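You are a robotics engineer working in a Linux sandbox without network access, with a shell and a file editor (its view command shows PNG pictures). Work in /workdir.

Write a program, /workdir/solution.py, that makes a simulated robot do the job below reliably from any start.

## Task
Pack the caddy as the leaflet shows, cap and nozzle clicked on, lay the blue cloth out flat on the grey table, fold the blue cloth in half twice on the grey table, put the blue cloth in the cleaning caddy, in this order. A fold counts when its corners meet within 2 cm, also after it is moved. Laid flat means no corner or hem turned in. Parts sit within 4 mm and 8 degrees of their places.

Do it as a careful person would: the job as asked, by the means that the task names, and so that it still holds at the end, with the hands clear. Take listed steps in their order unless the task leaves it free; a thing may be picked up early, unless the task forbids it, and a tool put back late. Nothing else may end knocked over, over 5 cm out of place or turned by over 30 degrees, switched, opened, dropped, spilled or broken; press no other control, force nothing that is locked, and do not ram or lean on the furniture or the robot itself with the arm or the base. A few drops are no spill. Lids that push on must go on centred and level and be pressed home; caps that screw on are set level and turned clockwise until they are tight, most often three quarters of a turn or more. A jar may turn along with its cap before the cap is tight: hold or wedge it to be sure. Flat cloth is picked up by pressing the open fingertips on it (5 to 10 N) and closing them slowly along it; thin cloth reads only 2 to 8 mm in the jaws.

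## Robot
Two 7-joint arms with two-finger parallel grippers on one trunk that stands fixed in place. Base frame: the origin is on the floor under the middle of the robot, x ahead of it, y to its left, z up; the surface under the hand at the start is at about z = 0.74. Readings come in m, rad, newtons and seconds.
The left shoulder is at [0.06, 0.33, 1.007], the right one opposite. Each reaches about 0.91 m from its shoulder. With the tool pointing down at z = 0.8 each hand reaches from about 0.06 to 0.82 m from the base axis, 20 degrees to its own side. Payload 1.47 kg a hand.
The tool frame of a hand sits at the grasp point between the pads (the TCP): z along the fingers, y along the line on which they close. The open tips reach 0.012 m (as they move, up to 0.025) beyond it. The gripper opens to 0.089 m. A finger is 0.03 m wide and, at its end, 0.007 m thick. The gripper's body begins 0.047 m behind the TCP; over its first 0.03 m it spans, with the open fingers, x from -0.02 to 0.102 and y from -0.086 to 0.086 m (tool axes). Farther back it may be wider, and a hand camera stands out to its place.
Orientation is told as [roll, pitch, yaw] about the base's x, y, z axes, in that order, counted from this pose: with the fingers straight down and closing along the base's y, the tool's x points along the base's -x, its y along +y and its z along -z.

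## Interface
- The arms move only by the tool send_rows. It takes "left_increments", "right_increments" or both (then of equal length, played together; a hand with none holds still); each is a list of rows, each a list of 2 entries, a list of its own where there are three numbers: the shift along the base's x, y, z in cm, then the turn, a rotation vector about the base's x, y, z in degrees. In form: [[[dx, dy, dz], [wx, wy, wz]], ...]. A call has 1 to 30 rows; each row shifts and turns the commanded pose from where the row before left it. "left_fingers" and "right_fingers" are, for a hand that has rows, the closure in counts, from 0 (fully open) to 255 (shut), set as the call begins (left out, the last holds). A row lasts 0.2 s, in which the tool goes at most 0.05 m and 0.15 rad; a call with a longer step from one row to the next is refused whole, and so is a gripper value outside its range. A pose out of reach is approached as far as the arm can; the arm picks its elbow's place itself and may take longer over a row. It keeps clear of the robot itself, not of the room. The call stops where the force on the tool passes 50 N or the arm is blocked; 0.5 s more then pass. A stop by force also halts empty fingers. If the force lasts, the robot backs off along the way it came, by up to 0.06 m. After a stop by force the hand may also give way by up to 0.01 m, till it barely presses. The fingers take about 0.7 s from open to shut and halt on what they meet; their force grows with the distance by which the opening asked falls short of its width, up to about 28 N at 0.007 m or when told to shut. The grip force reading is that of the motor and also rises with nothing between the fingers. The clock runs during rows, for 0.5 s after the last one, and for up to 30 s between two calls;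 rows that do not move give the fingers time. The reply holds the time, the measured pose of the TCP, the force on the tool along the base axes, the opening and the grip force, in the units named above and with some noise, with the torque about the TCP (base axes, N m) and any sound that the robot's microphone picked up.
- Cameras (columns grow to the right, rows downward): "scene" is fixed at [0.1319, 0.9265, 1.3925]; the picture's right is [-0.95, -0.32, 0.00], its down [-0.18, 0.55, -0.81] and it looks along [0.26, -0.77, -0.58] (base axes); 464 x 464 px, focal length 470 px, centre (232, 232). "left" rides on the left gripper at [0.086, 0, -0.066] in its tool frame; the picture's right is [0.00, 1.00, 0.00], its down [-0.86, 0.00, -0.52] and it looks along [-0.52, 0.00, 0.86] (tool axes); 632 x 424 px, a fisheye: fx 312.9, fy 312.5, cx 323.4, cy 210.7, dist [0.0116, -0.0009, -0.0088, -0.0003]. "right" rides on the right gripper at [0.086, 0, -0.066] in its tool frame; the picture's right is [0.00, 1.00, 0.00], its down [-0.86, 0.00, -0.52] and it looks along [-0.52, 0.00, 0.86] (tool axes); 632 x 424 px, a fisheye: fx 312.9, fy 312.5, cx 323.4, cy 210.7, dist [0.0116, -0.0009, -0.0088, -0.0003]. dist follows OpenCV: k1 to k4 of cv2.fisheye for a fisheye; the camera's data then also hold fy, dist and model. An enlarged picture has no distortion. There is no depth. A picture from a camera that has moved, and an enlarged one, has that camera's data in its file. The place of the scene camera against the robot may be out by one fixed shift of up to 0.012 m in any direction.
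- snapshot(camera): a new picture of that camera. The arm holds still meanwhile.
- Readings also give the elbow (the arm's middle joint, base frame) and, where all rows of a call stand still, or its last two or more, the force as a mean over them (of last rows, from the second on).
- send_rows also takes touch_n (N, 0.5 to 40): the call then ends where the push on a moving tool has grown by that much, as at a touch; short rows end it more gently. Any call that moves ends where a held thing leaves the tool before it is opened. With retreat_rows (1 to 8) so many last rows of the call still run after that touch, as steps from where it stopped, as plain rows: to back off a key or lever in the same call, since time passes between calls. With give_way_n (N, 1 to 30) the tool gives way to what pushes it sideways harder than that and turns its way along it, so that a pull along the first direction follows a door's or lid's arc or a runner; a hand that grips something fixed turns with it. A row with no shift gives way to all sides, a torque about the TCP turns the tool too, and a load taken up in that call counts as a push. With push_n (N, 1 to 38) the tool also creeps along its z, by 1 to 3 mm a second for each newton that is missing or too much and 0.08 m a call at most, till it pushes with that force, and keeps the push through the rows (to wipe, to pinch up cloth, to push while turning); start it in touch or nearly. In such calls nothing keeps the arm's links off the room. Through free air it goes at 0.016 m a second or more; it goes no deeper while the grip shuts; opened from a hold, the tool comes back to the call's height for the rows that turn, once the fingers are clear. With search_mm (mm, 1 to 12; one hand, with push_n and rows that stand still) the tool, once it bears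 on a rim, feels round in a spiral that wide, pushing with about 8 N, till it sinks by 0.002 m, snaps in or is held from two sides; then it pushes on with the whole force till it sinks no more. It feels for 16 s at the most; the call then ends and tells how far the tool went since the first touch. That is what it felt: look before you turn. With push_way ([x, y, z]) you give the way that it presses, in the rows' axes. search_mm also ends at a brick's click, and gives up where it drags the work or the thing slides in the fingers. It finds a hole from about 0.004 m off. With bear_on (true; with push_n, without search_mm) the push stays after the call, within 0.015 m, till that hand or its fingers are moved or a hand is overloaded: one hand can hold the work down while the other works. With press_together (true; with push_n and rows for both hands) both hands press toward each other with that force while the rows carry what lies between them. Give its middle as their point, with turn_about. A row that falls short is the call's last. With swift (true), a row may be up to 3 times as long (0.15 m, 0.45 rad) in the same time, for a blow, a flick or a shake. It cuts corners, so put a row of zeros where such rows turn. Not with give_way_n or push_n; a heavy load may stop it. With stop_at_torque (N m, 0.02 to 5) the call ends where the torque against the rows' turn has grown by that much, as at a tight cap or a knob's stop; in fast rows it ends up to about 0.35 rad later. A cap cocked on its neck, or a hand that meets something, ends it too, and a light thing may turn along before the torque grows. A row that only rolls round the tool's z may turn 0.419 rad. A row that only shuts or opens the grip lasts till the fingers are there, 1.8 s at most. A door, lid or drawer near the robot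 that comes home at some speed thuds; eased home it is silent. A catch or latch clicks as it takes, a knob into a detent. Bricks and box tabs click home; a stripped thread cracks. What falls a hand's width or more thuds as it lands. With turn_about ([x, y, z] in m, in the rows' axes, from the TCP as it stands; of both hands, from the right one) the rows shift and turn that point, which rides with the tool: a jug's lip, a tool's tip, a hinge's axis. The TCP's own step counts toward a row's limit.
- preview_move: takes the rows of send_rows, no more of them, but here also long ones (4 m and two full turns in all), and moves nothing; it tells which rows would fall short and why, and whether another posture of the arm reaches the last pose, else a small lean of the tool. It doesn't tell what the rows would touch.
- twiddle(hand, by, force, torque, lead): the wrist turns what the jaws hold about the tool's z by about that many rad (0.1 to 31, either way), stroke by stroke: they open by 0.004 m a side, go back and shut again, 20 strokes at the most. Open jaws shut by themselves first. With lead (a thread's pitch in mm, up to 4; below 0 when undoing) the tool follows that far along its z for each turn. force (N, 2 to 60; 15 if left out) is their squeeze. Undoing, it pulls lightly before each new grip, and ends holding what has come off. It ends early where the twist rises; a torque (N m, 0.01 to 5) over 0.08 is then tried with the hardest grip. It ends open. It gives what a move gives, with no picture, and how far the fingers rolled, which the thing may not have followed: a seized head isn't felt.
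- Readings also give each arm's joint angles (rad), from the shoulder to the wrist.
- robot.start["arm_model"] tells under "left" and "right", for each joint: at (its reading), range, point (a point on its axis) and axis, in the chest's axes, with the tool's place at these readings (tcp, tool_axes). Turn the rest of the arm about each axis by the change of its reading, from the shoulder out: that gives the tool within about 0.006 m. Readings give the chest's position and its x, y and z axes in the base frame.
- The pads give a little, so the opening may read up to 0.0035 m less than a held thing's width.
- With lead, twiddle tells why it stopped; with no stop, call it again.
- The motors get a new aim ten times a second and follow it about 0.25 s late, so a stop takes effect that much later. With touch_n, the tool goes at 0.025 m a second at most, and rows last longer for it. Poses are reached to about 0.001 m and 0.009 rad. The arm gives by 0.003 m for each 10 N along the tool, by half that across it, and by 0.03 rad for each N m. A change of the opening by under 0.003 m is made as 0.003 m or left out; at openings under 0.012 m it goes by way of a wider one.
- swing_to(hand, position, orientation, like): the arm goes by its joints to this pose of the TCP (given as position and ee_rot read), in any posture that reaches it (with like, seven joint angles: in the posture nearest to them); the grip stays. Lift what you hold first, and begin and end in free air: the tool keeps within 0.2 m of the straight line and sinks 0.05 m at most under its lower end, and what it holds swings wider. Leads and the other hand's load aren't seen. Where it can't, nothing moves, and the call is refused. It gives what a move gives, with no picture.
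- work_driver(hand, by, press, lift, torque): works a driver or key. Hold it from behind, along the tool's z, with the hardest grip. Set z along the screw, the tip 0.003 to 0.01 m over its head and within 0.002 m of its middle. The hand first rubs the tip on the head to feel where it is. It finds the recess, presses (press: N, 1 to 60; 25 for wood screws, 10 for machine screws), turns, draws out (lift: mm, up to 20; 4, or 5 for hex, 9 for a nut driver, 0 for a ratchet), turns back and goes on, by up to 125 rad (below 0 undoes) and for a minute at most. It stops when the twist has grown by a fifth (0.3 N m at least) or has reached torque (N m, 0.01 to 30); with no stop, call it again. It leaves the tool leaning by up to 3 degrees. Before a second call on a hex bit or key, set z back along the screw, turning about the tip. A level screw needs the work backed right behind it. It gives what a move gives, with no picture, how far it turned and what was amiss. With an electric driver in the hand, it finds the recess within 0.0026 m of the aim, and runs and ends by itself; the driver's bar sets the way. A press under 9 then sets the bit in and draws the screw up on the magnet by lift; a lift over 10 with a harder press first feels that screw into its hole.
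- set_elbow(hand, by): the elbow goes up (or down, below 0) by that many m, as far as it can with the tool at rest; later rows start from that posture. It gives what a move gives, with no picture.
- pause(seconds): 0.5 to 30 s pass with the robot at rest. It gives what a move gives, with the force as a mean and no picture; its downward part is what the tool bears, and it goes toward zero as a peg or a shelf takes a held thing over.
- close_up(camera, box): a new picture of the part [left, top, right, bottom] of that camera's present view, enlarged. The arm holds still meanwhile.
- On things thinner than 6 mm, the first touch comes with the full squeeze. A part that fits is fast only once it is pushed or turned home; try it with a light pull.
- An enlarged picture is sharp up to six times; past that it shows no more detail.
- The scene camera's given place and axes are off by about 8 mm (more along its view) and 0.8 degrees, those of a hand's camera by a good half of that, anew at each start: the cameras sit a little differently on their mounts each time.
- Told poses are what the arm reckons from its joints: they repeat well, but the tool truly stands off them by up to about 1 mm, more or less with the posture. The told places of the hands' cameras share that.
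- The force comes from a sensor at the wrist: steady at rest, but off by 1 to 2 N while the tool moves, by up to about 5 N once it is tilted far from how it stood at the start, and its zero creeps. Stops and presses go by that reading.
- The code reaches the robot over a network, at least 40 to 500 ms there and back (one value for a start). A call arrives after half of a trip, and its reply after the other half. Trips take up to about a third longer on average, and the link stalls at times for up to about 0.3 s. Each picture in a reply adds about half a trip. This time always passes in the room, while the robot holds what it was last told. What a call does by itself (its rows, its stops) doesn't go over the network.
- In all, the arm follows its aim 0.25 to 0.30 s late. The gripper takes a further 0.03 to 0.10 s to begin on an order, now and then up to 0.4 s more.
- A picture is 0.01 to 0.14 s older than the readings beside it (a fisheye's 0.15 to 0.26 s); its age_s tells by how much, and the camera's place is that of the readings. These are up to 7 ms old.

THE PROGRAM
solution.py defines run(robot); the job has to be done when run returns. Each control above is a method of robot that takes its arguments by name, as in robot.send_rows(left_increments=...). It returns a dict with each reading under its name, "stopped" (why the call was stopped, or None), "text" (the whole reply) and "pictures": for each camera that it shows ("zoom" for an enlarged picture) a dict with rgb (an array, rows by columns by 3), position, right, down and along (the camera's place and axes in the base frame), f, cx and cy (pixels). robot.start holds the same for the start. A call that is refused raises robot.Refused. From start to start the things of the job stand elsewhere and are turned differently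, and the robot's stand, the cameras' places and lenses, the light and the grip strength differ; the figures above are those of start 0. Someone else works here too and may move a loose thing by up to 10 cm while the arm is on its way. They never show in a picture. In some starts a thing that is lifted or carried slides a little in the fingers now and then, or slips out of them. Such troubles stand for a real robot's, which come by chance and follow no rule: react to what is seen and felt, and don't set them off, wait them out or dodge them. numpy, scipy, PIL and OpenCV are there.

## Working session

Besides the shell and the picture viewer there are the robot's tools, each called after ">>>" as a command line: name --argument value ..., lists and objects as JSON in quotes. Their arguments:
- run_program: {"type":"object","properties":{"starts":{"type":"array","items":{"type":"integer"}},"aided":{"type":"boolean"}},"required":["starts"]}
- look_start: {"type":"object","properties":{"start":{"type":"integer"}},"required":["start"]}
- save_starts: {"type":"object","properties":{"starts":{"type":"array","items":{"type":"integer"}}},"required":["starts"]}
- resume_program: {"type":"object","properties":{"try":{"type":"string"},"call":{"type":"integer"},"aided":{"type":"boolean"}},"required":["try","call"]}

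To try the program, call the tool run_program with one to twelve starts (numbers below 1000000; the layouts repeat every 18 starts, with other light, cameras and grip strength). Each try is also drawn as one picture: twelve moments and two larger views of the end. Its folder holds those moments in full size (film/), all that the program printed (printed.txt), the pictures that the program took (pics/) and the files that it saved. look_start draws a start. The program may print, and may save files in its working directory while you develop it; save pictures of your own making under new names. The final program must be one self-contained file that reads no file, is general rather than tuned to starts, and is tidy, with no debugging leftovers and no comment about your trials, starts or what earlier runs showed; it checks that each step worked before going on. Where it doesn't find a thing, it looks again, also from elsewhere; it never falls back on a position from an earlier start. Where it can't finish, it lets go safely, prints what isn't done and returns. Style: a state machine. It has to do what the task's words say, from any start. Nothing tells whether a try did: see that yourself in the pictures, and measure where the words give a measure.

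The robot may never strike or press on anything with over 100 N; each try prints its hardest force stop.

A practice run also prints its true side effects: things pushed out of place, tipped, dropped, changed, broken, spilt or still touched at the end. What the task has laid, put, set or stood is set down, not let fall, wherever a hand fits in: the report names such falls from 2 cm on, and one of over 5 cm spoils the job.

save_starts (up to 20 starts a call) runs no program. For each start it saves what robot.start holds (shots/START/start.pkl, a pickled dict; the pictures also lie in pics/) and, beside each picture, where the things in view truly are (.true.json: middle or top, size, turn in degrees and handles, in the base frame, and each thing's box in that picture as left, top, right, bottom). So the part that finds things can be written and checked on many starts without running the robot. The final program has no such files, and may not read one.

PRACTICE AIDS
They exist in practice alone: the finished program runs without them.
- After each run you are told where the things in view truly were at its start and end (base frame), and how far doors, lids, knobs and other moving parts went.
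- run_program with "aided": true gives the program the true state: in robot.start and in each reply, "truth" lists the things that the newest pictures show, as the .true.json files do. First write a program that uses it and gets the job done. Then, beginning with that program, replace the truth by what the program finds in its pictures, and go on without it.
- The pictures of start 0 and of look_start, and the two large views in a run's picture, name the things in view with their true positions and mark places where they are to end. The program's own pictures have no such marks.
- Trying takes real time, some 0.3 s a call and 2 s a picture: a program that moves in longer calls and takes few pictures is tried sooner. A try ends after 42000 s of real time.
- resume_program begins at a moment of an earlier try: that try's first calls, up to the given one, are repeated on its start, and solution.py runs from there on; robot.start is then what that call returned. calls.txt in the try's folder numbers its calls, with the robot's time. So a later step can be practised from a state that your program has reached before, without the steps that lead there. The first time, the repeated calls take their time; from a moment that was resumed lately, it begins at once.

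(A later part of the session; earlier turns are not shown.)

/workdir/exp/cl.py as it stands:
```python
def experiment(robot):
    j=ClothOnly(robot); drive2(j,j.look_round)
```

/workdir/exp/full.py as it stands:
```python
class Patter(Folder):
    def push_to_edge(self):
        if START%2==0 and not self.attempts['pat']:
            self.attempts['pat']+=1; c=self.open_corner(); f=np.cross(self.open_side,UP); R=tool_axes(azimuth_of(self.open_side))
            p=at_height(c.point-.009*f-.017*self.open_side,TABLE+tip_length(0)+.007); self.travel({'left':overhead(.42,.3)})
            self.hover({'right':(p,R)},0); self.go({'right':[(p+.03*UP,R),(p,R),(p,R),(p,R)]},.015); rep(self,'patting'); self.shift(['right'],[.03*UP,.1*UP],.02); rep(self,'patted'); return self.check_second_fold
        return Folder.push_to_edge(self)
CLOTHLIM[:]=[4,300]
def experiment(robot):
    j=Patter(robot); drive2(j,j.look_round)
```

```bash
cd /workdir && wc -l src/*.py exp/c1.py exp/full.py exp/cl.py && cat mkp.sh && cat src/h_fold.py
```

```text
   265 src/a_base.py
   247 src/a_old.py
   225 src/b_sight.py
   417 src/c_parts.py
    14 src/camx.py
   141 src/d_room.py
    40 src/dev.py
    51 src/dev2.py
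   183 src/e_plan.py
   375 src/f_cloth.py
   498 src/g_pack.py
   432 src/h_fold.py
    11 src/i_run.py
    57 src/xlib.py
    55 exp/c1.py
    10 exp/full.py
     2 exp/cl.py
  3023 total
#!/bin/bash
cd /workdir; cat src/a_base.py src/b_*.py src/c_parts.py src/d_room.py src/e_*.py src/f_*.py src/g_*.py src/h_*.py src/i_run.py src/dev.py src/dev2.py "$@" 2>/dev/null > solution.py; python3 -m py_compile solution.py


# ---------------------------------------------------------------- folding the cloth

STEPS = ("pack the caddy", "lay the cloth out flat", "fold the cloth once", "fold the cloth twice", "put the cloth in the caddy")


class Folder(Packer):
    """The states that lay the cloth flat, fold it twice and put it in the caddy."""

    def __init__(self, robot):
        super().__init__(robot)
        self.hem = self.quad = self.flap = self.open_side = self.overhanging = None
        self.pinches, self.misleading = {}, []
        self.cloth_centre, self.shear, self.steps_done = np.array([0.44, 0.0, TABLE]), 0.0, 0

    def after_packing(self):
        self.steps_done = 1
        if self.room.cloth.any():
            self.cloth_centre = GRID[self.room.cloth].mean(0)
        return self.find_corners

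    def go(self, routes, step=Body.STEP, gap=None, **options):
        gaps = None if gap is None else dict.fromkeys(routes, gap)
        return self.body.follow(self.body.through(routes, step), gaps, **options)

    def shift(self, hands, shifts, step=Body.STEP, gap=None, **options):
        """Moves the hands through places that are given from where each of them is."""
        return self.go({hand: [(self.body.at(hand) + shift, None) for shift in shifts] for hand in hands}, step, gap, **options)

    def holds_cloth(self, hands):
        return all(0.0008 < self.body.gap(hand) < 0.016 for hand in hands)

    def planner(self):
        return ClothPlanner(self.body, self.room)

    def outline(self, hand, point, radius):
        return Outline(self.cameras.look(hand, point + radius * SPOKES, 0.0))

    def note_cloth(self, outline):
        """Takes the cloth's place from an outline, and tells whether that is where it was expected."""
        before = self.cloth_centre
        if outline.area > 0.005:
            self.cloth_centre = at_height(outline.points.mean(0), TABLE)
            self.room.cloth = paint(np.zeros(GRID.shape[:2], np.float32), outline.points, 1) > 0
        return outline.area > 0.005 and np.linalg.norm(self.cloth_centre - before) < 0.06

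    def look_at_folded(self, radius):
        """The cloth's four sides as seen from straight above; the other hand meanwhile looks where the caddy is."""
        for _ in range(3):
            x, y, _ = self.cloth_centre
            caddy = self.room.slabs[CADDY].centre
            self.travel({"left": overhead(x, y, 0.99 + radius, 20), "right": overhead(caddy[0], min(caddy[1], y - 0.33))},
                        gaps=dict.fromkeys(HANDS, FULL_GAP))
            outline = self.outline("left", self.cloth_centre, radius)
            if outline.seen.mean() < 0.9:
                outline = Outline(self.cameras.look("left"))
            if self.note_cloth(outline):
                break
        self.see_slab(CADDY, self.cameras.look("right"))
        return outline.quad

    def hover(self, poses, gap=FULL_GAP):
        return self.travel({hand: (at_height(p, 0.86), R) for hand, (p, R) in poses.items()}, gaps=dict.fromkeys(poses, gap))

    def see_pinch(self, hand, pinch, within):
        return self.outline(hand, pinch.point, within + 0.045).pinch_near(pinch, within)

    def still_there(self, hand, corner):
        """Whether a close look shows a corner of the folded cloth where it was."""
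        points = self.outline(hand, corner.point, 0.07).points
        return np.linalg.norm(points[(points @ corner.outward).argmax()] - corner.point) < 0.025

    def trust(self, pinch):
        """A place's score, less for each time that a try near it came to nothing."""
        return pinch.score - 0.5 * sum(np.linalg.norm(pinch.point - point) < 0.015 for point in self.misleading)

    def find_corners(self):
        """Looks at the crumpled cloth from both sides, and picks two places on one hem to lift it by."""
        self.attempt("find two corners of the cloth", 12)
        x, y, _ = self.cloth_centre
        self.room.cloth_top, self.steps_done = TABLE + 0.075, 1
        self.travel({hand: overhead(x, y + 0.15 * side, 1.14, 22) for hand, side in SIDE.items()},
                    gaps=dict.fromkeys(HANDS, FULL_GAP))
        wide = {hand: self.cameras.look(hand) for hand in HANDS}
        self.see_slab(CADDY, wide["right"])
        self.see_slab(BOARD, wide["left"])
        whole = max((Outline(view) for view in wide.values()), key=lambda outline: outline.area)
        if not self.note_cloth(whole):
            return self.find_corners if whole.area > 0.005 else self.find_cloth
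        planner = self.planner()
        if planner.flat_place(1)[1] < 0.006 and BOARD in self.room.slabs and self.attempts["make room for the cloth"] < 2:
            return self.widen_gap
        return self.choose_hem(planner, {hand: Outline(self.cameras.look(hand, whole.points[::10], 0.02)) for hand in HANDS})

    def whole_hems(self, outlines):
        """Pairs of corners, with how likely each is the two ends of a hem that runs counter-clockwise (1)
        or clockwise (-1) from the right hand's to the left hand's."""
        outline = outlines["left"]
        for left, right, way in product(*(outlines[hand].corners[:5] for hand in HANDS), (1, -1)):
            start, apart = outline.index_of(right.point), np.linalg.norm(left.point - right.point)
            length = way * (outline.index_of(left.point) - start) % len(outline.points)
            if 250 < length < 400 and 0.15 < apart < CLOTH_SIDE + 0.02 and left.point[1] > right.point[1] - 0.08:
                pinches = {"left": left.pinch(left.edges[int(way < 0)]), "right": right.pinch(right.edges[int(way > 0)])}
                trusts, straight = [self.trust(pinch) for pinch in pinches.values()], apart > max(0.32, length / 1100)
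                merit = (min(trusts) + 0.3 * sum(trusts) + (0.4 if straight else -0.3) - (way < 0) * (0.1 if straight else 0.6)
                         - 50 * max(outline.hollow(start, way * length) - 0.012, 0) - 0.02 * max(length - 365, 0))
                yield merit, way, pinches, 0.135

    def part_hems(self, outlines):
        """Corners, each with a place some way along a hem that leads off from it, and how likely that is one free hem."""
        for (hand, outline), way in product(outlines.items(), (1, -1)):
            spin = -SIDE[hand] * way
            for corner, length in product(outline.corners[:3], range(150, 300, 10)):
                start = outline.index_of(corner.point)
                held, short = corner.pinch(corner.edges[int(spin > 0)]), outline.hem_at(start + spin * length, spin)
                if short and (held.point - short.point)[1] * SIDE[hand] > -0.05:
                    merit = (self.trust(held) + self.trust(short) + length / 400 + 0.3 - 0.4 * (way < 0)
                             - 40 * max(outline.hollow(start, spin * length) - 0.005, 0))
                    yield 0.2 * merit, way, {hand: held, other(hand): short}, max(0.0004 * length, 0.08)

    def choose_hem(self, planner, outlines):
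        """Takes the likeliest hem that the hands can get at and lift, and finds where it is to be laid;
        the cloth is first drawn clear where a likely one lies too close to something."""
        places = {}
        for merit, way, pinches, half in sorted([*self.whole_hems(outlines), *self.part_hems(outlines)], key=lambda hem: -hem[0])[:80]:
            short_hand = next((hand for hand in HANDS if not pinches[hand].at_corner), None)
            if (way, short_hand) not in places:
                places[way, short_hand] = (planner.flat_place(way, 0.13, 0.43) if short_hand else planner.flat_place(way))[0]
            self.hem = replace(places[way, short_hand], half=half, short_hand=short_hand)
            self.pinches = {hand: pinch for hand, pinch in pinches.items() if planner.has_room(*map(np.array, zip(pinch.pose())), 0.04)[0]}
            if len(self.pinches) == 1 and merit > 0.33 and self.attempts["draw the cloth clear"] < 3:
                return self.draw_clear
            poses, _ = holding_poses(pinches)
            routes = {hand: [pinches[hand].pose()] + route for hand, route in hoisting(poses, self.hem).items()}
            if hands_apart(poses) > 0.025 and planner.ease([routes], 0.04, 0.11)[0] > 0.02:
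                return self.take_hem
        return self.find_corners

    def draw_clear(self):
        """Presses the fingertips on the place that is free, and draws the cloth towards that hand's side."""
        self.attempt("draw the cloth clear", 3)
        (hand, pinch), = self.pinches.items()
        p, R = pinch.pose(0.02, -0.008)
        way = 0.085 * unit(SIDE[hand] * self.hem.line + 2 * (self.hem.middle - self.cloth_centre))
        if self.hover({hand: (p, R)}, 0.02) and self.see_pinch(hand, pinch, 0.025):
            self.go({hand: [(p + z * UP, R) for z in (0.06, 0.03, 0.008)]}, 0.02)
            self.go({hand: [(p, R)] * 3}, push_n=5)
            self.shift([hand], [way], 0.008, push_n=5)
            self.shift([hand], [0.02 * UP, 0.08 * UP], 0.02)
            self.cloth_centre = self.cloth_centre + way / 2
        return self.find_corners

    def find_cloth(self):
        x, y = LOOKOUTS[self.attempt("find the cloth", 6) % len(LOOKOUTS)]
        self.note_cloth(Outline(self.look_down_on(x, y)))
        return self.find_corners

    def widen_gap(self):
        """Pushes the end of the board that is in the cloth's way a little aside."""
        self.attempt("make room for the cloth", 2)
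        board = self.room.slabs[BOARD]
        x, y, _ = board.own(min(self.room.slabs[CADDY].place(CADDY.outline), key=lambda corner: -corner[1]))
        ends = [board.place([0, along, 0]) for along in (0.11, -0.11)]
        self.push_board(np.sign(x), (0.11, -0.11)[int(np.argmin([end[1] for end in ends]))], 0.012 + 0.05)
        return self.find_corners

    def push_board(self, side, along, distance):
        """Pushes against one of the board's long sides with the shut fingers of the left hand."""
        board, arm = self.room.slabs[BOARD], self.body.arms["left"]
        p, push = at_height(board.place([side * 0.056, along, 0]), TABLE + 0.032), -side * heading(board.yaw)
        R = max((tool_axes(board.yaw + flip * np.pi / 2) for flip in (1, -1)), key=lambda R: arm.slack(arm.posture(p, R)))
        self.park("right")
        self.travel({"left": (p + 0.035 * UP, R)}, gaps={"left": 0})
        if not self.body.move("left", p, R, step=0.005, touch_n=4)["stopped"]:
            self.body.move("left", p + distance * push, R, step=0.005, touch_n=15)
        self.shift(["left"], [-0.008 * push, 0.06 * UP - 0.008 * push])

    def pinch_hem(self, pinches):
        """Pinches those places after a close look, and tells whether all are then held; if not, none is."""
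        todo = {hand: pinch for hand, pinch in pinches.items() if not self.holds_cloth([hand])}
        for gap, outside, within in ((0.04, 0.005, 0.025), (0.05, 0.01, 0.04)):
            if not self.hover({hand: pinch.pose() for hand, pinch in todo.items()}, gap):
                break
            seen = {hand: self.see_pinch(hand, pinch, within) for hand, pinch in todo.items()}
            if None in seen.values():
                self.misleading += [todo[hand].point for hand in todo if seen[hand] is None]
                break
            poses = {hand: pinch.pose(gap, outside) for hand, pinch in seen.items()}
            self.go({hand: [(p + 0.06 * UP, R), (p + 0.03 * UP, R), (p + 0.008 * UP, R)] for hand, (p, R) in poses.items()}, 0.02)
            self.go({hand: [pose] * 3 for hand, pose in poses.items()}, push_n=7)
            self.shift(seen, [0.0005 * UP] * 2, gap=0)
            todo = {hand: seen[hand] for hand in seen if not self.holds_cloth([hand])}
            if not todo:
                return True
            self.shift(todo, [0.02 * UP, 0.06 * UP], 0.02)
        self.misleading += [pinch.point for pinch in todo.values()]
        for hand in set(pinches) - set(todo):
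            self.body.move(hand, at_height(self.body.at(hand), 0.803), step=0.02)
            self.let_cloth_go([hand], pinches[hand].out)
        return False

    def let_cloth_go(self, hands, out):
        """Opens while moving outward, so that the pinched pleat unrolls."""
        self.shift(hands, [0.05 * out, 0.05 * out + 0.03 * UP], 0.025, 0.05)

    def take_hem(self):
        poses, first = holding_poses(self.pinches)
        if first is not None:
            if not self.pinch_hem({first: self.pinches[first]}):
                return self.find_corners
            self.shift([first], [poses[first][0] - self.pinches[first].pose()[0]], 0.02)
        return self.hang_cloth if self.pinch_hem(self.pinches) else self.find_corners

    def hang_cloth(self):
        """Lifts the cloth till it hangs free, and stretches the hem between the hands."""
        self.attempt("lay the cloth flat", 7)
        self.go(hoisting({hand: self.body.pose(hand) for hand in HANDS}, self.hem))
        self.go(replace(self.hem, half=0.175).routes(LAYING[:1]), touch_n=2)
        return self.draw_out

    def draw_out(self):
        self.hem.half = np.linalg.norm(self.body.at("left") - self.body.at("right")) / 2 - 0.002
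        self.go(self.hem.routes(LAYING), 0.035)
        self.let_cloth_go(HANDS, self.hem.out)
        self.cloth_centre, self.misleading = self.hem.middle, []
        return self.find_corners if self.hem.short_hand else self.check_flat

    def check_flat(self):
        self.quad = self.look_at_folded(0.24)
        if self.quad is None or not self.quad.is_flat(0.009 + 0.0015 * self.attempts["lay the cloth flat"]):
            return self.find_corners
        self.room.cloth_top, self.steps_done = TABLE + 0.03, 2
        return self.first_fold

    def first_fold(self):
        """Lifts the cloth by its near hem and lays half of it down, turned so that the hands can later take an end."""
        self.attempt("fold the cloth", 5)
        out = self.quad.normal(-heading(0))
        line, planner = np.cross(out, UP), self.planner()
        self.hem = planner.strip_place(self.quad.centre)
        corners = {hand: self.quad.corner(out + side * line) for hand, side in SIDE.items()}
        far = [self.quad.corner(side * line - out).point for side in SIDE.values()]
        self.shear = (corners["left"].point + corners["right"].point - far[0] - far[1]) @ unit(far[0] - far[1]) / 2
        if not self.pinch_hem({hand: corners[hand].pinch(-side * line) for hand, side in SIDE.items()}):
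            return self.check_flat
        self.hem.half = np.linalg.norm(self.body.at("left") - self.body.at("right")) / 2
        lifted = Hem(self.quad.centre, line, out, self.hem.half)
        rising, turning = lifted.routes([(0.07, 1.0), (0.04, HANG + 0.01)]), wheeling(lifted.poses(0.04, HANG + 0.01), self.hem.poses(*HALVING[0]))
        self.go({hand: [(self.body.at(hand) + 0.03 * UP, None)] + rising[hand] + turning[hand] for hand in HANDS}, 0.035)
        self.body.still(HANDS, 2)
        self.go(self.hem.routes(HALVING[1:]), 0.03)
        return self.close_first_fold

    def close_first_fold(self):
        """Looks where the lower corners lie and brings the held ones down on them, sharing out the cloth's skew;
        the lower layer is left standing out a little at the far end."""
        hem, targets = self.hem, {}
        for hand, side in SIDE.items():
            expected = Corner(hem.middle + side * CLOTH_SIDE / 2 * hem.line, np.array([-hem.out, -side * hem.line]))
            seen = self.outline(hand, expected.point, 0.09).square_corner(expected, 0.05) or expected
            targets[hand] = seen.point + max(self.shear / 2, 0.002) * hem.line + self.shear / 2 * side * hem.out
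        line = unit(at_height(targets["left"] - targets["right"], 0))
        self.hem = Hem((targets["left"] + targets["right"]) / 2, line, np.cross(UP, line), hem.half)
        self.go(self.hem.routes([(-0.057, 0.825), (-0.045, 0.81)]), 0.02)
        self.let_cloth_go(HANDS, self.hem.out)
        self.cloth_centre, self.open_side = self.hem.middle - CLOTH_SIDE / 4 * self.hem.out, self.hem.out
        return self.check_first_fold

    def check_first_fold(self):
        self.quad = self.look_at_folded(0.22)
        if self.quad is None or not self.quad.measures(CLOTH_SIDE + 0.004, CLOTH_SIDE / 2, 0.022):
            return self.find_corners
        self.steps_done, self.open_side = 3, self.quad.normal(self.open_side)
        return self.second_fold

    def second_fold(self):
        """Ploughs up both layers at the far end, with the outer fingers on the table."""
        self.attempt("fold the cloth again", 6)
        end, gap = self.quad.normal(np.cross(UP, self.open_side)), 0.048
        corner, across = self.quad.corner(self.open_side + 2 * end), np.cross(end, UP)
        lean = turn(np.radians(4) * np.cross(UP, end))
        tips = {hand: (at_height(place + 0.005 * end, TABLE + 0.0003), lean @ tool_axes(azimuth_of(camera)))
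                for hand, (place, camera) in side_by_side(corner.point, end, across).items()}
        poses = {hand: (by_tip(tip, R, gap, end), R) for hand, (tip, R) in tips.items()}
        self.hover({hand: (p + (0.02 if hand == "right" else 0.1) * R[:, 0], R) for hand, (p, R) in poses.items()})
        if not self.still_there("right", corner):
            return self.check_first_fold
        self.go({hand: [(p + 0.07 * UP, R), (p + 0.012 * UP, R), (p + 0.003 * UP, R)] for hand, (p, R) in poses.items()}, 0.025, gap)
        if not all(self.body.is_at(hand, p + 0.003 * UP, R, 0.006) for hand, (p, R) in poses.items()):
            self.shift(HANDS, [0.08 * UP])
            return self.check_first_fold
        self.go({hand: [(p - 0.001 * UP, R)] * 3 for hand, (p, R) in poses.items()}, push_n=5)
        for share in (2 / 3, 1 / 3):
            self.shift(HANDS, [-gap / 6 * end], gap=share * gap, push_n=5)
        self.shift(HANDS, [-0.005 * end + 0.001 * UP] * 2, gap=0)
        if not self.holds_cloth(HANDS):
            self.shift(HANDS, [np.zeros(3), 0.02 * end + 0.01 * UP, 0.02 * end + 0.06 * UP], 0.02, 0.03)
            return self.check_first_fold
        self.flap = (corner, end)
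        return self.close_second_fold

    def close_second_fold(self):
        """Turns the end over, looks whether the strip has slid meanwhile, and wipes the held hems down on the near ones."""
        corner, end = self.flap
        across, target = np.cross(end, UP), self.quad.corner(self.open_side - 2 * end)
        goal = target.point + 0.047 * end + (self.body.at("right") - corner.point) @ across * across
        way = at_height(goal - self.body.at("right"), 0)
        self.shift(HANDS, [share * way + z * UP for share, z in ((0.02, 0.02), (0.2, 0.09), (0.5, 0.12), (0.8, 0.075))], 0.025)
        seen = self.outline("right", target.point, 0.08).square_corner(target, 0.03) or target
        way = at_height(goal + (seen.point - target.point) @ end * end, 0.781) - self.body.at("right")
        self.shift(HANDS, [way + 0.012 * end + 0.015 * UP, way], 0.02)
        self.shift(HANDS, [-0.065 * end, -0.07 * end + 0.03 * UP], 0.02, 0.03)
        self.go({hand: [(self.body.at(hand) + 0.06 * self.body.pose(hand)[1][:, 0] + 0.07 * UP, None)] for hand in HANDS})
        self.cloth_centre = target.point + CLOTH_SIDE / 4 * (end - across)
        return self.check_second_fold

    def check_second_fold(self):
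        self.quad = self.look_at_folded(0.15)
        if self.quad is None or not self.quad.measures(CLOTH_SIDE / 2 + 0.003, CLOTH_SIDE / 2 + 0.003, 0.025):
            return self.find_corners
        self.steps_done, self.open_side = 4, self.quad.normal(self.open_side)
        return self.push_to_edge

    def open_corner(self):
        """The corner of the twice folded cloth at which its own four corners lie."""
        return self.quad.corner(self.open_side + np.cross(self.open_side, UP))

    def push_to_edge(self):
        """The right hand's lower pad waits below the table's edge, and the left hand's open fingers push the folded
        cloth by its far side till its open corner stands out over that pad."""
        self.attempt("bring the cloth to the table's edge", 6)
        corner, forward = self.open_corner().point, self.quad.normal(np.cross(self.open_side, UP))
        back = np.mean([self.quad.corner(side * self.open_side - forward).point for side in (1, -1)], axis=0)
        touch, R = at_height(back - 0.011 * forward, TABLE + tip_length(FULL_GAP) + 0.0015), tool_axes(azimuth_of(-forward))

        def short_of_edge(point, x=NEAR_EDGE - OVERHANG):
            return max((x - point[0]) / forward[0], 0) * forward

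        def waiting(y, z=TABLE - 0.02):
            return under_edge(NEAR_EDGE - 0.003, y + 0.011, z)

        beside = (corner + short_of_edge(corner))[1] - 0.04
        if not self.travel({"left": (at_height(touch - 0.016 * forward, 0.86), R), "right": waiting(beside, 0.82)},
                           gaps={"left": FULL_GAP, "right": 0.08}):
            return self.check_second_fold
        if not self.still_there("left", self.quad.corner(self.open_side - forward)):
            return self.check_second_fold
        self.go({"left": [(touch - 0.016 * forward + z * UP, R) for z in (0.02, 0.002, 0, 0)],
                 "right": [under_edge(x, beside, z) for x, z in ((0.19, TABLE + 0.015), (0.191, TABLE - 0.005))] + [waiting(beside)] * 2}, 0.02)
        push = short_of_edge(corner, NEAR_EDGE + 0.005)
        for _ in range(4):
            touch, corner = touch + push, corner + push
            self.go({"right": [waiting((corner + short_of_edge(corner))[1])], "left": [(touch, R)]}, 0.012 if push[0] < -0.03 else 0.005)
            self.cloth_centre = corner + CLOTH_SIDE / 4 * (-forward - self.open_side)
            corner = self.see_overhang(corner)
            if corner is None:
                break
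            push = short_of_edge(corner)
            if push[0] > -0.002:
                self.overhanging = corner
                return self.take_folded
        self.shift(HANDS, [0.1 * UP], 0.02)
        return self.check_second_fold

    def see_overhang(self, expected):
        """The open corner as the right hand sees it from the side: how near the layers reach, and how far to the right."""
        view = self.cameras.look("right", expected, 0.05)
        blue = cv2.morphologyEx(np.uint8(view.coloured("blue")), cv2.MORPH_OPEN, np.ones((3, 3)))
        points = view.on_level(np.argwhere(blue)[:, ::-1], CLOTH_LEVEL)
        points = points[np.linalg.norm(points - expected, axis=1) < 0.06]
        if len(points) < 100:
            return None
        x = points[:, 0].min()
        return np.array([x, points[points[:, 0] < x + 0.02, 1].min(), CLOTH_LEVEL])

    def take_folded(self):
        """Raises the pad under the open corner, slides it in while the left hand holds against, and takes the four
        layers by their faces; then lifts a little and looks whether one of them has stayed behind."""
        tries, corner = self.attempt("pick up the folded cloth", 4), self.overhanging
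        y, inside = corner[1] + 0.011, (NEAR_EDGE + 0.008, TABLE + 0.0045)
        self.go({"right": [under_edge(x, y, z) for x, z in ((NEAR_EDGE - 0.003, TABLE - 0.018), (NEAR_EDGE - 0.0025, TABLE + 0.003), inside)]}, 0.005)
        for gap in (0.055, 0.035, 0.018, 0.0):
            self.go({"right": [under_edge(inside[0], y, inside[1], max(gap, 0.006))]}, gap=gap)
        self.shift(["left"], [[0.012, 0, 0], [0.012, 0, 0.1]], 0.025)
        p, R = self.body.pose("right")
        self.go({"right": [(p + [0.004, 0, 0.02], R), (p + [0.035, 0.012, 0.07], R)]}, 0.015)
        patch = corner + box_points((0.008, 0.022), (0.006, 0.018), (0, 0), 0.003)
        view = self.cameras.look("right", corner, 0.06)
        if self.holds_cloth(["right"]) and (tries > 2 or not np.nanmean(view.sample(view.coloured("blue"), patch)) > 0.5):
            return self.stow_folded
        self.go({"right": [(p + [0.012, 0, 0.02], R), (p + [0.008, 0, 0.003], R)]}, 0.015)
        self.shift(["right"], [np.zeros(3), [-0.03, 0, 0.012], [-0.04, 0, 0.08]], 0.015, 0.04)
        return self.check_second_fold

    def stow_folded(self):
        """Lifts the cloth till it hangs by that corner, and draws it into the caddy's tray."""
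        route, way = self.planner().stowing()
        p, R = self.body.pose("right")
        self.travel({"left": overhead(*LOOKOUTS[0])})
        self.go({"right": [(p + [0.035, 0, 0.06], R), (p + [0.085, 0, 0.23], tool_axes(-np.pi / 2))]}, 0.03)
        self.go({"right": [(at_height(self.body.at("right"), route[0][0][2]), None)]}, 0.03)
        self.body.follow({"right": self.body.rows_along("right", self.body.way_round("right", *route[0]), 0.035)})
        self.body.still(["right"], 2)
        if not self.holds_cloth(["right"]):
            return self.find_corners
        self.go({"right": route}, 0.025)
        self.shift(["right"], [0.012 * way + 0.004 * UP, 0.03 * way + 0.03 * UP, 0.03 * way + 0.08 * UP], 0.015, 0.035)
        return self.check_stowed

    def check_stowed(self):
        """Looks whether the cloth lies within the tray and still has its folded size."""
        caddy = self.room.slabs[CADDY]
        tray = caddy.place(CADDY.pockets[0].mean(0))
        self.travel({"right": overhead(*tray[:2], 1.1, 20)}, gaps={"right": FULL_GAP})
        outline = Outline(self.cameras.look("right", tray + 0.17 * SPOKES, 0.0), HOLE_FLOOR + 0.008)
        beyond = np.abs([caddy.own(point) - CADDY.pockets[0].mean(0) for point in outline.points[::10]]) - np.ptp(CADDY.pockets[0], axis=0) / 2
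        if outline.area < 0.7 * (CLOTH_SIDE / 2) ** 2 or beyond[:, :2].max() > 0.015:
            raise GiveUp("the cloth doesn't lie within the caddy's tray")
        self.steps_done = 5
        return self.finish

    def finish(self):
        for hand in HANDS:
            self.park(hand)

    def let_everything_go(self):
        """Lowers what the hands hold till it rests on something, opens them and takes them clear."""
        for hand in (hand for hand in HANDS if 0.0008 < self.body.gap(hand) < 0.055 and self.body.grips(hand)):
            self.body.move(hand, at_height(self.body.at(hand), LOW), step=0.01, touch_n=3)
            self.let_go(hand, FULL_GAP)
        self.finish()
```

```bash
cd /workdir && cat src/f_cloth.py
```

```text
# ---------------------------------------------------------------- the cloth

CLOTH_SIDE, CLOTH_LEVEL = 0.35, TABLE + 0.002


@dataclass
class Pinch:
    """A place on a hem: the hem's direction from there to the other hand's place, its outward normal, and how much it
    looks like a hem that lies flat. The hand's camera points to the other hand at a corner, elsewhere away from it."""
    point: np.ndarray
    along: np.ndarray
    out: np.ndarray
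    score: float
    at_corner: bool

    def pose(self, gap=0.04, outside=0.005):
        """Fingers astride the hem, the outer one on the table."""
        p = self.point + 0.018 * self.at_corner * self.along - (gap / 2 - outside) * self.out
        return at_height(p, LOW), tool_axes(azimuth_of(self.along if self.at_corner else -self.along))


@dataclass
class Corner:
    """A corner of the cloth's outline: the two edges that leave it, clockwise and counter-clockwise round the cloth,
    and how much it looks like a corner of the hem that lies flat."""
    point: np.ndarray
    edges: np.ndarray
    score: float = 1.0

    @property
    def outward(self):
        return -unit(self.edges.sum(0))

    def pinch(self, direction):
        """The place beside the corner on that one of its edges which runs most nearly that way."""
        along = self.edges[(self.edges @ direction).argmax()]
        out = np.cross(along, UP) * np.sign(np.cross(along, UP) @ self.outward)
        return Pinch(self.point, along, out, self.score, True)


def fit_line(points):
    """A point on the best line through the points, and its direction from the first to the last."""
    middle = points.mean(0)
    along = np.linalg.svd(points - middle, full_matrices=False)[2][0]
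    return middle, along if along @ (points[-1] - points[0]) > 0 else -along


def meeting_point(first, second):
    (a, along_a), (b, along_b) = first, second
    return a + along_a * np.cross(b - a, along_b)[2] / (np.cross(along_a, along_b)[2] or 1e-9)


class Outline:
    """The cloth's outline in a picture, laid on the table: counter-clockwise, a point to the millimetre."""

    def __init__(self, view, level=CLOTH_LEVEL):
        self.view = view
        blue = cv2.morphologyEx(np.uint8(view.coloured("blue") & ~view.fingers), cv2.MORPH_OPEN, np.ones((3, 3)))
        contours = cv2.findContours(blue, cv2.RETR_EXTERNAL, cv2.CHAIN_APPROX_NONE)[0]
        pixels = max(contours, key=cv2.contourArea, default=np.zeros((1, 1, 2), int))[:, 0]
        unseen = cv2.dilate(np.uint8(np.pad(view.fingers, 1, constant_values=True)), np.ones((9, 9)))[1:-1, 1:-1]
        points = np.c_[view.on_level(gaussian_filter1d(np.float64(pixels), 1.5, axis=0, mode="wrap"), level),
                       unseen[pixels[:, 1], pixels[:, 0]]]
        area = cv2.contourArea(np.float32(points[:, :2]), oriented=True)
        points = np.r_[points, points[:1]][::1 if area > 0 else -1]
        walked = np.r_[0, np.cumsum(np.minimum(np.linalg.norm(np.diff(points[:, :2], axis=0), axis=1), 0.01))]
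        points = np.column_stack([np.interp(np.arange(0, walked[-1] + 1e-9, 0.001), walked, column) for column in points.T])
        self.points, self.seen, self.area = points[:, :3], points[:, 3] < 0.5, abs(area)

    def stretch(self, start, first, last):
        """The points from so many millimetres along the outline to so many, either way."""
        steps = (start + np.arange(first, last, np.sign(last - first))) % len(self.points)
        return self.points[steps][self.seen[steps]]

    def unevenness(self, points):
        """How much the cloth's shade varies over those points; creases and ridges make it vary."""
        shade = self.view.sample(self.view.rgb[..., 2], points)
        shade = shade[shade > 0]
        return shade.std() / shade.mean() if len(shade) else 1.0

    def hem_at(self, index, spin):
        """The place at that point for a hand that has come along the outline counter-clockwise (1) or clockwise (-1)."""
        points = self.stretch(index, -25 * spin, 40 * spin)
        if len(points) < 45:
            return None
        middle, ahead = fit_line(points)
        out = spin * np.cross(ahead, UP)
        point = middle + (self.points[index % len(self.points)] - middle) @ ahead * ahead
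        patch = point + np.array(list(product(np.linspace(-0.02, 0.02, 6), np.linspace(-0.04, -0.004, 6)))) @ [ahead, out]
        return Pinch(point, -ahead, out, 1 - np.abs((points - middle) @ out).max() / 0.005 - 4 * self.unevenness(patch), False)

    def corner_at(self, index, near=4, far=22):
        sides = [self.stretch(index, way * near, way * far) for way in (-1, 1)]
        if min(len(side) for side in sides) < 0.4 * (far - near):
            return None
        lines = [fit_line(side) for side in sides]
        point, edges = meeting_point(*lines), np.array([along for _, along in lines])
        runs = []
        for way, along in zip((-1, 1), edges):
            away = self.stretch(index, way * near, way * 120) - point
            astray = np.abs(np.cross(away, along)[:, 2]) > 0.0012 + 0.08 * (away @ along)
            runs.append(away[np.r_[astray, True].argmax() - 1] @ along * ~astray[0])
        blunt = np.linalg.norm(self.points[index] - point) - 2 * self.view.grain(point)
        shares = np.array(list(product(np.linspace(0.004, 0.03, 6), repeat=2)))
        uneven = self.unevenness(point + shares[shares.sum(1) < 0.045] @ edges)
        score = (1 - abs(angle(*edges) - np.pi / 2) / 0.6 - max(blunt, 0) / 0.004 - 4 * uneven
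                 - np.clip(1 - np.array(runs) / 0.045, 0, 1).sum())
        return Corner(point, edges, score)

    @cached_property
    def corners(self):
        """The places where the outline turns by about a right angle, the best first."""
        before, after = (unit(way * (np.roll(self.points, -9 * way, 0) - self.points)) for way in (-1, 1))
        turning = np.arctan2(np.cross(before, after)[:, 2], (before * after).sum(1)) * self.seen
        peaks = np.flatnonzero((turning > 0.75) & (turning == maximum_filter1d(turning, 21, mode="wrap")))
        found = [self.corner_at(index) for index in peaks]
        return sorted((corner for corner in found if corner and corner.score > -2), key=lambda corner: -corner.score)

    def index_of(self, point):
        return int(np.linalg.norm(self.points - point, axis=1).argmin())

    def hollow(self, start, length):
        """How deep the deepest bay is in a stretch of the outline; a free hem has none."""
        points = np.float32(self.points[(start + np.arange(0, length, 5 * np.sign(length))) % len(self.points), :2])
        hull = cv2.convexHull(points)
        return max(cv2.pointPolygonTest(hull, (float(x), float(y)), True) for x, y in points)

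    def corner_near(self, point, outward, within):
        """The best corner near that point which faces about that way."""
        near = [corner for corner in self.corners
                if np.linalg.norm((corner.point - point)[:2]) < within and angle(corner.outward, outward) < 0.7]
        return max(near, key=lambda corner: corner.score - 25 * np.linalg.norm((corner.point - point)[:2]), default=None)

    def pinch_near(self, expected, within):
        """The same kind of place to pinch as the expected one, near it and turned about the same way."""
        if expected.at_corner:
            corner = self.corner_near(expected.point, expected.out - expected.along, within)
            return corner and corner.pinch(expected.along)
        seen = self.hem_at(self.index_of(expected.point), int(np.sign(np.cross(expected.along, expected.out)[2])))
        fits = seen and np.linalg.norm(seen.point - expected.point) < within and angle(seen.out, expected.out) < 0.5
        return seen if fits else None

    def square_corner(self, expected, within):
        """Where two straight sides would meet near the expected corner, whether or not its tip is curled."""
        near = np.linalg.norm(self.points - expected.point, axis=1) < within + 0.03
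        corner = self.corner_at(int(np.where(near, self.points @ expected.outward, -9).argmax()), 20, 60) if near.any() else None
        fits = corner and np.linalg.norm(corner.point - expected.point) < within and abs(corner.edges[0] @ corner.edges[1]) < 0.3
        return corner if fits else None

    @cached_property
    def quad(self):
        """The outline taken as four straight sides, if it is all in view."""
        if self.area < 0.01 or self.seen.mean() < 0.9:
            return None
        box = cv2.boxPoints(cv2.minAreaRect(np.float32(self.points[:, :2])))
        ends = np.sort([(self.points[:, :2] @ way).argmax() for way in box - box.mean(0)])
        lengths = (np.roll(ends, -1) - ends) % len(self.points)
        sides = [self.stretch(end, 3, max(length - 3, 4)) for end, length in zip(ends, lengths)]
        if min(len(side) for side in sides) < 60:
            return None
        lines = [fit_line(side[len(side) // 8:-len(side) // 8]) for side in sides]
        points = np.array([meeting_point(lines[i - 1], lines[i]) for i in range(4)])
        dents = [np.cross(along, side - middle)[:, 2].max() for side, (middle, along) in zip(sides, lines)]
        return Quad(points, self.points[ends], np.array(dents))


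@dataclass
class Quad:
    """Four sides, counter-clockwise: where they meet, the outline's tips there, and how far each is dented."""
    points: np.ndarray
    tips: np.ndarray
    dents: np.ndarray

    @property
    def centre(self):
        return self.points.mean(0)

    @property
    def lengths(self):
        return np.linalg.norm(np.roll(self.points, -1, 0) - self.points, axis=1)

    def corner(self, direction):
        """The corner that lies most nearly that way from the middle."""
        i = int((unit(self.points - self.centre) @ direction).argmax())
        return Corner(self.points[i], unit(self.points[[i - 1, (i + 1) % 4]] - self.points[i]))

    def normal(self, direction):
        """The outward normal of the side that faces most nearly that way."""
        normals = unit(np.cross(np.roll(self.points, -1, 0) - self.points, UP))
        return normals[(normals @ direction).argmax()]

    def measures(self, long, short, within):
        expected = np.array([long, short] * 2)
        return min(np.abs(self.lengths - sides).max() for sides in (expected, expected[::-1])) < within

    def is_flat(self, within):
        """A hem that is turned in shortens two sides; a corner that is turned in leaves a dent."""
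        return self.lengths.min() > CLOTH_SIDE - within and self.lengths.max() < CLOTH_SIDE + 0.02 and self.dents.max() < within


# ---------------------------------------------------------------- how to handle the cloth

HANG, LOW = 1.12, TABLE + 0.0275
LAYING = [(-0.2335, HANG), (-0.2335, 1.1), (-0.18, 1.076), (-0.135, 1.058), (-0.1, 1.038), (0.0915, 0.82), (0.1315, 0.804)]
HALVING = [(0.035, HANG + 0.005), (0.03, 1.102), (-0.015, 1.076), (-0.06, 1.058), (-0.095, 1.038), (-0.2, 0.915),
           (-0.16, 0.885), (-0.12, 0.845)]
TAKE_FROM_SIDE, TAKE_APART, OVERHANG = 0.014, 0.127, 0.02
STOWING = [(-0.141, 1.15), (-0.141, 1.04), (-0.141, 0.99), (-0.111, 0.965), (-0.061, 0.93), (0.064, 0.815), (0.097, 0.792)]


@dataclass
class Hem:
    """A hem stretched between the hands: a point that its middle passes over, the direction to the left hand,
    its outward normal, half the distance between the hands, and the hand, if any, that holds it short of a corner."""
    middle: np.ndarray
    line: np.ndarray
    out: np.ndarray
    half: float = 0.157
    short_hand: str = None

    def poses(self, along, z):
        """Both hands' poses at that distance outward and that height; they lean forward where the reach is long."""
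        poses = {}
        for hand, side in SIDE.items():
            p = at_height(self.middle + side * self.half * self.line + along * self.out, z)
            reaching = np.clip(2.5 * (np.hypot(p[0], p[1] - 0.33 * side) - 0.6) + z - HANG, 0, 0.4)
            camera = side * self.line * (1 if hand == self.short_hand else -1)
            poses[hand] = p, turn([0, -reaching, 0]) @ tool_axes(azimuth_of(camera))
        return poses

    def routes(self, stations):
        return {hand: [self.poses(*station)[hand] for station in stations] for hand in HANDS}

    def border(self, first, last):
        """Points over the ground that the cloth covers between two stations."""
        points = box_points((first, last), (-self.half - 0.018, self.half + 0.018), (0, 0), 0.02)
        return self.middle + points @ [self.out, self.line, UP]


def hands_apart(poses):
    """The least distance between the two hands while they pinch."""
    left, right = (p + hand_shape(0.0, 0.05)[1] @ R.T for p, R in poses.values())
    return np.linalg.norm(left[:, None] - right, axis=-1).min()


def holding_poses(pinches):
    """The hands' poses once both have pinched; and the hand, if the places are so close that one is needed,
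    that goes first and draws its corner back to make room."""
    poses, first = {hand: pinches[hand].pose() for hand in HANDS}, "right" if pinches["right"].at_corner else "left"
    if hands_apart(poses) > 0.04:
        return poses, None
    p, R = poses[first]
    return poses | {first: (p - 0.04 * pinches[first].along + 0.03 * UP, R)}, first


def wheeling(starts, ends):
    """Routes that take both hands from one pair of poses to another, wheeling round the point between them."""
    middles, spans = ([(poses["left"][0] + sign * poses["right"][0]) / 2 for poses in (starts, ends)] for sign in (1, -1))
    swing = (azimuth_of(spans[1]) - azimuth_of(spans[0]) + np.pi) % (2 * np.pi) - np.pi
    routes = {hand: [] for hand in HANDS}
    for share, (hand, side) in product(np.linspace(0, 1, 7)[1:], SIDE.items()):
        half = np.interp(share, (0, 1), np.linalg.norm(spans, axis=1)) * heading(azimuth_of(spans[0]) + share * swing)
        R = turn(share * rotvec(ends[hand][1] @ starts[hand][1].T)) @ starts[hand][1]
        routes[hand].append((middles[0] + share * (middles[1] - middles[0]) + side * half, R))
    return routes


def hoisting(poses, hem):
    """Routes from the table up to where the cloth hangs before it is laid out."""
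    lifted = {hand: (p + 0.05 * UP, R) for hand, (p, R) in poses.items()}
    return {hand: [lifted[hand]] + route for hand, route in wheeling(lifted, hem.poses(*LAYING[0])).items()}


def by_tip(tip, R, gap, side):
    """The tool's place when the end of the pad on that side is at the tip."""
    return tip - tip_length(gap) * R[:, 2] - gap / 2 * R[:, 1] * np.sign(R[:, 1] @ side)


def side_by_side(corner, end, open_side):
    """For each hand, its place on the end of a strip and its camera's direction, away from the other hand."""
    first = "left" if open_side[1] > 0 else "right"
    return {first: (corner - TAKE_FROM_SIDE * open_side, open_side),
            other(first): (corner - (TAKE_FROM_SIDE + TAKE_APART) * open_side, -open_side)}


def under_edge(x, y, z, gap=0.08):
    """The right hand's pose, leaning over the table's edge, with the end of its lower pad at that place."""
    R = turn([0, -np.radians(38), 0]) @ tool_axes(-np.pi / 2)
    return by_tip(np.array([x, y, z]), R, gap, -heading(0)), R


class ClothPlanner:
    """Chooses where on the table the cloth is handled, and from which side."""

    def __init__(self, body, room):
        self.arms, self.room = body.arms, room
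        heights = room.heights(with_cloth=False)
        self.obstacles = Obstacles(heights)
        bare = np.uint8((heights < TABLE + 0.004) & (GRID[..., 0] < FAR_EDGE - 0.05))
        self.free = CELL * (cv2.distanceTransform(bare, cv2.DIST_L2, 5) - cv2.distanceTransform(1 - bare, cv2.DIST_L2, 5))

    def has_room(self, p, R, gap):
        """For each pose, whether the hand keeps clear of what stands on the table."""
        fingers, rest = hand_shape(0.0, gap)
        return ((self.obstacles.clearance(p + 0.004 * UP, R, fingers, 0.0025) > 0)
                & (self.obstacles.clearance(p, R, rest, 0.008) > 0))

    def ease(self, options, gap=0.05, apart=0.0):
        """For each option, a route for each hand in it: the joints' slack, less where a hand comes too near something
        or the arms too near each other; below zero it can't be done."""
        eases, spines = [], []
        for hand in options[0]:
            p, R = (np.array(column) for column in zip(*(pose for option in options for pose in option[hand])))
            q = self.arms[hand].postures(p, R)
            ease = np.where(self.has_room(p, R, gap), np.minimum(self.arms[hand].slack(q), 0.3), -0.5).reshape(len(options), -1)
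            wraps = (np.abs(np.diff(q[:, 6].reshape(ease.shape), axis=1)) > np.pi).any(1)
            eases.append(np.where(wraps, -0.5, ease.min(1)))
            spines.append(self.arms[hand].spine(q))
        if len(spines) == 2:
            distances = np.linalg.norm(spines[0][:, :, None] - spines[1][:, None], axis=-1)
            eases.append(8 * (distances.reshape(len(options), -1).min(1) - apart))
        return np.min(eases, axis=0)

    def room_for(self, points):
        return float(look_up(self.free, points).min())

    def flat_place(self, way, half=0.157, best_x=0.46):
        """Where to lay the cloth, away from the robot (1) or towards it (-1), and how much room it has there."""
        hems = [Hem(np.array([x, y, TABLE]), heading(yaw + np.pi / 2), way * heading(yaw), half) for x, y, yaw in
                product(np.arange(0.43, 0.545, 0.01), np.arange(-0.13, 0.17, 0.005), np.radians(range(-24, 25, 6)))]
        rooms = np.array([self.room_for(hem.border(-0.19, 0.18)) for hem in hems])
        merits = np.minimum(rooms, 0.035) - [0.08 * abs(hem.middle[0] - best_x) + 0.03 * abs(hem.middle[1])
                                             + 0.015 * abs(hem.line[0]) for hem in hems]
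        best = np.argsort(-merits)[:60]
        eases = self.ease([hems[i].routes(LAYING[::2] + [(0.185, 0.804)]) for i in best])
        i = best[np.argmax(merits[best] + 0.04 * eases - (eases < 0.03))]
        return hems[i], rooms[i]

    def strip_place(self, near):
        """Where the open side of the once folded cloth is to lie, so that the hands can then work side by side on it
        and push it to where the right hand can reach under the table's edge."""
        hems = []
        for x, y, turned in product(np.arange(0.41, 0.48, 0.015), near[1] + np.arange(-0.12, 0.121, 0.015),
                                    np.radians(range(66, 85, 3))):
            out = -heading(turned)
            hems.append(Hem(np.array([x, y, TABLE]) + CLOTH_SIDE / 4 * out, heading(turned + np.pi / 2), out))
        exits = np.array([hem.middle + (NEAR_EDGE - hem.middle[0]) / hem.line[0] * hem.line for hem in hems])
        rooms = np.array([self.room_for(np.r_[hem.border(-0.2, 0.02), np.linspace(point, point - 0.19 * hem.out, 10)])
                          for hem, point in zip(hems, exits)])
        merits = 8 * np.minimum(rooms, 0.03) - 5 * np.maximum(-0.04 - exits[:, 1], 0)
        best = np.argsort(-merits, kind="stable")[:max((merits > 0.16).sum(), 30)]
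        hems = [hems[i] for i in best]
        halving = self.ease([hem.routes(HALVING[:1] + HALVING[3::2] + [(0.01, 0.81)]) for hem in hems], apart=0.15)
        quartering = self.ease([{hand: [(at_height(place + along * hem.line, z), tool_axes(azimuth_of(camera)))
                                        for along, z in ((-0.18, LOW), (0, 0.89), (0.19, LOW + 0.01))]
                                 for hand, (place, camera) in side_by_side(hem.middle, hem.line, hem.out).items()}
                                for hem in hems])
        return hems[np.argmax(np.minimum(halving, quartering) + merits[best])]

    def stowing(self):
        """The right hand's poses that draw the cloth, hanging by its open corner, along a diagonal of the caddy's tray;
        and the way that it goes."""
        caddy, options = self.room.slabs[CADDY], []
        tray = caddy.place([0, -0.045, 0])
        for tilt, across, camera in product(np.radians([33, 22]), (1, -1), (1, -1)):
            way = unit(caddy.place([across, -1, 0]) - caddy.centre)
            R = tool_axes(azimuth_of(way) + camera * np.pi / 2, tilt)
            aside, trailing = 0.02 * unit(tray - caddy.centre), turn(np.radians(20) * np.cross(UP, way)) @ R
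            start = tray - 0.016 * camera * np.cross(UP, way)
            route = [(at_height(start + along * way + aside * (along < 0), z), R if along < 0 else trailing) for along, z in STOWING]
            options.append((route, way))
        eases = self.ease([{"right": route} for route, _ in options], 0.03)
        return options[int(np.argmax(eases + 0.1 * (eases > 0.1) * (np.arange(len(options)) < 4)))]
```

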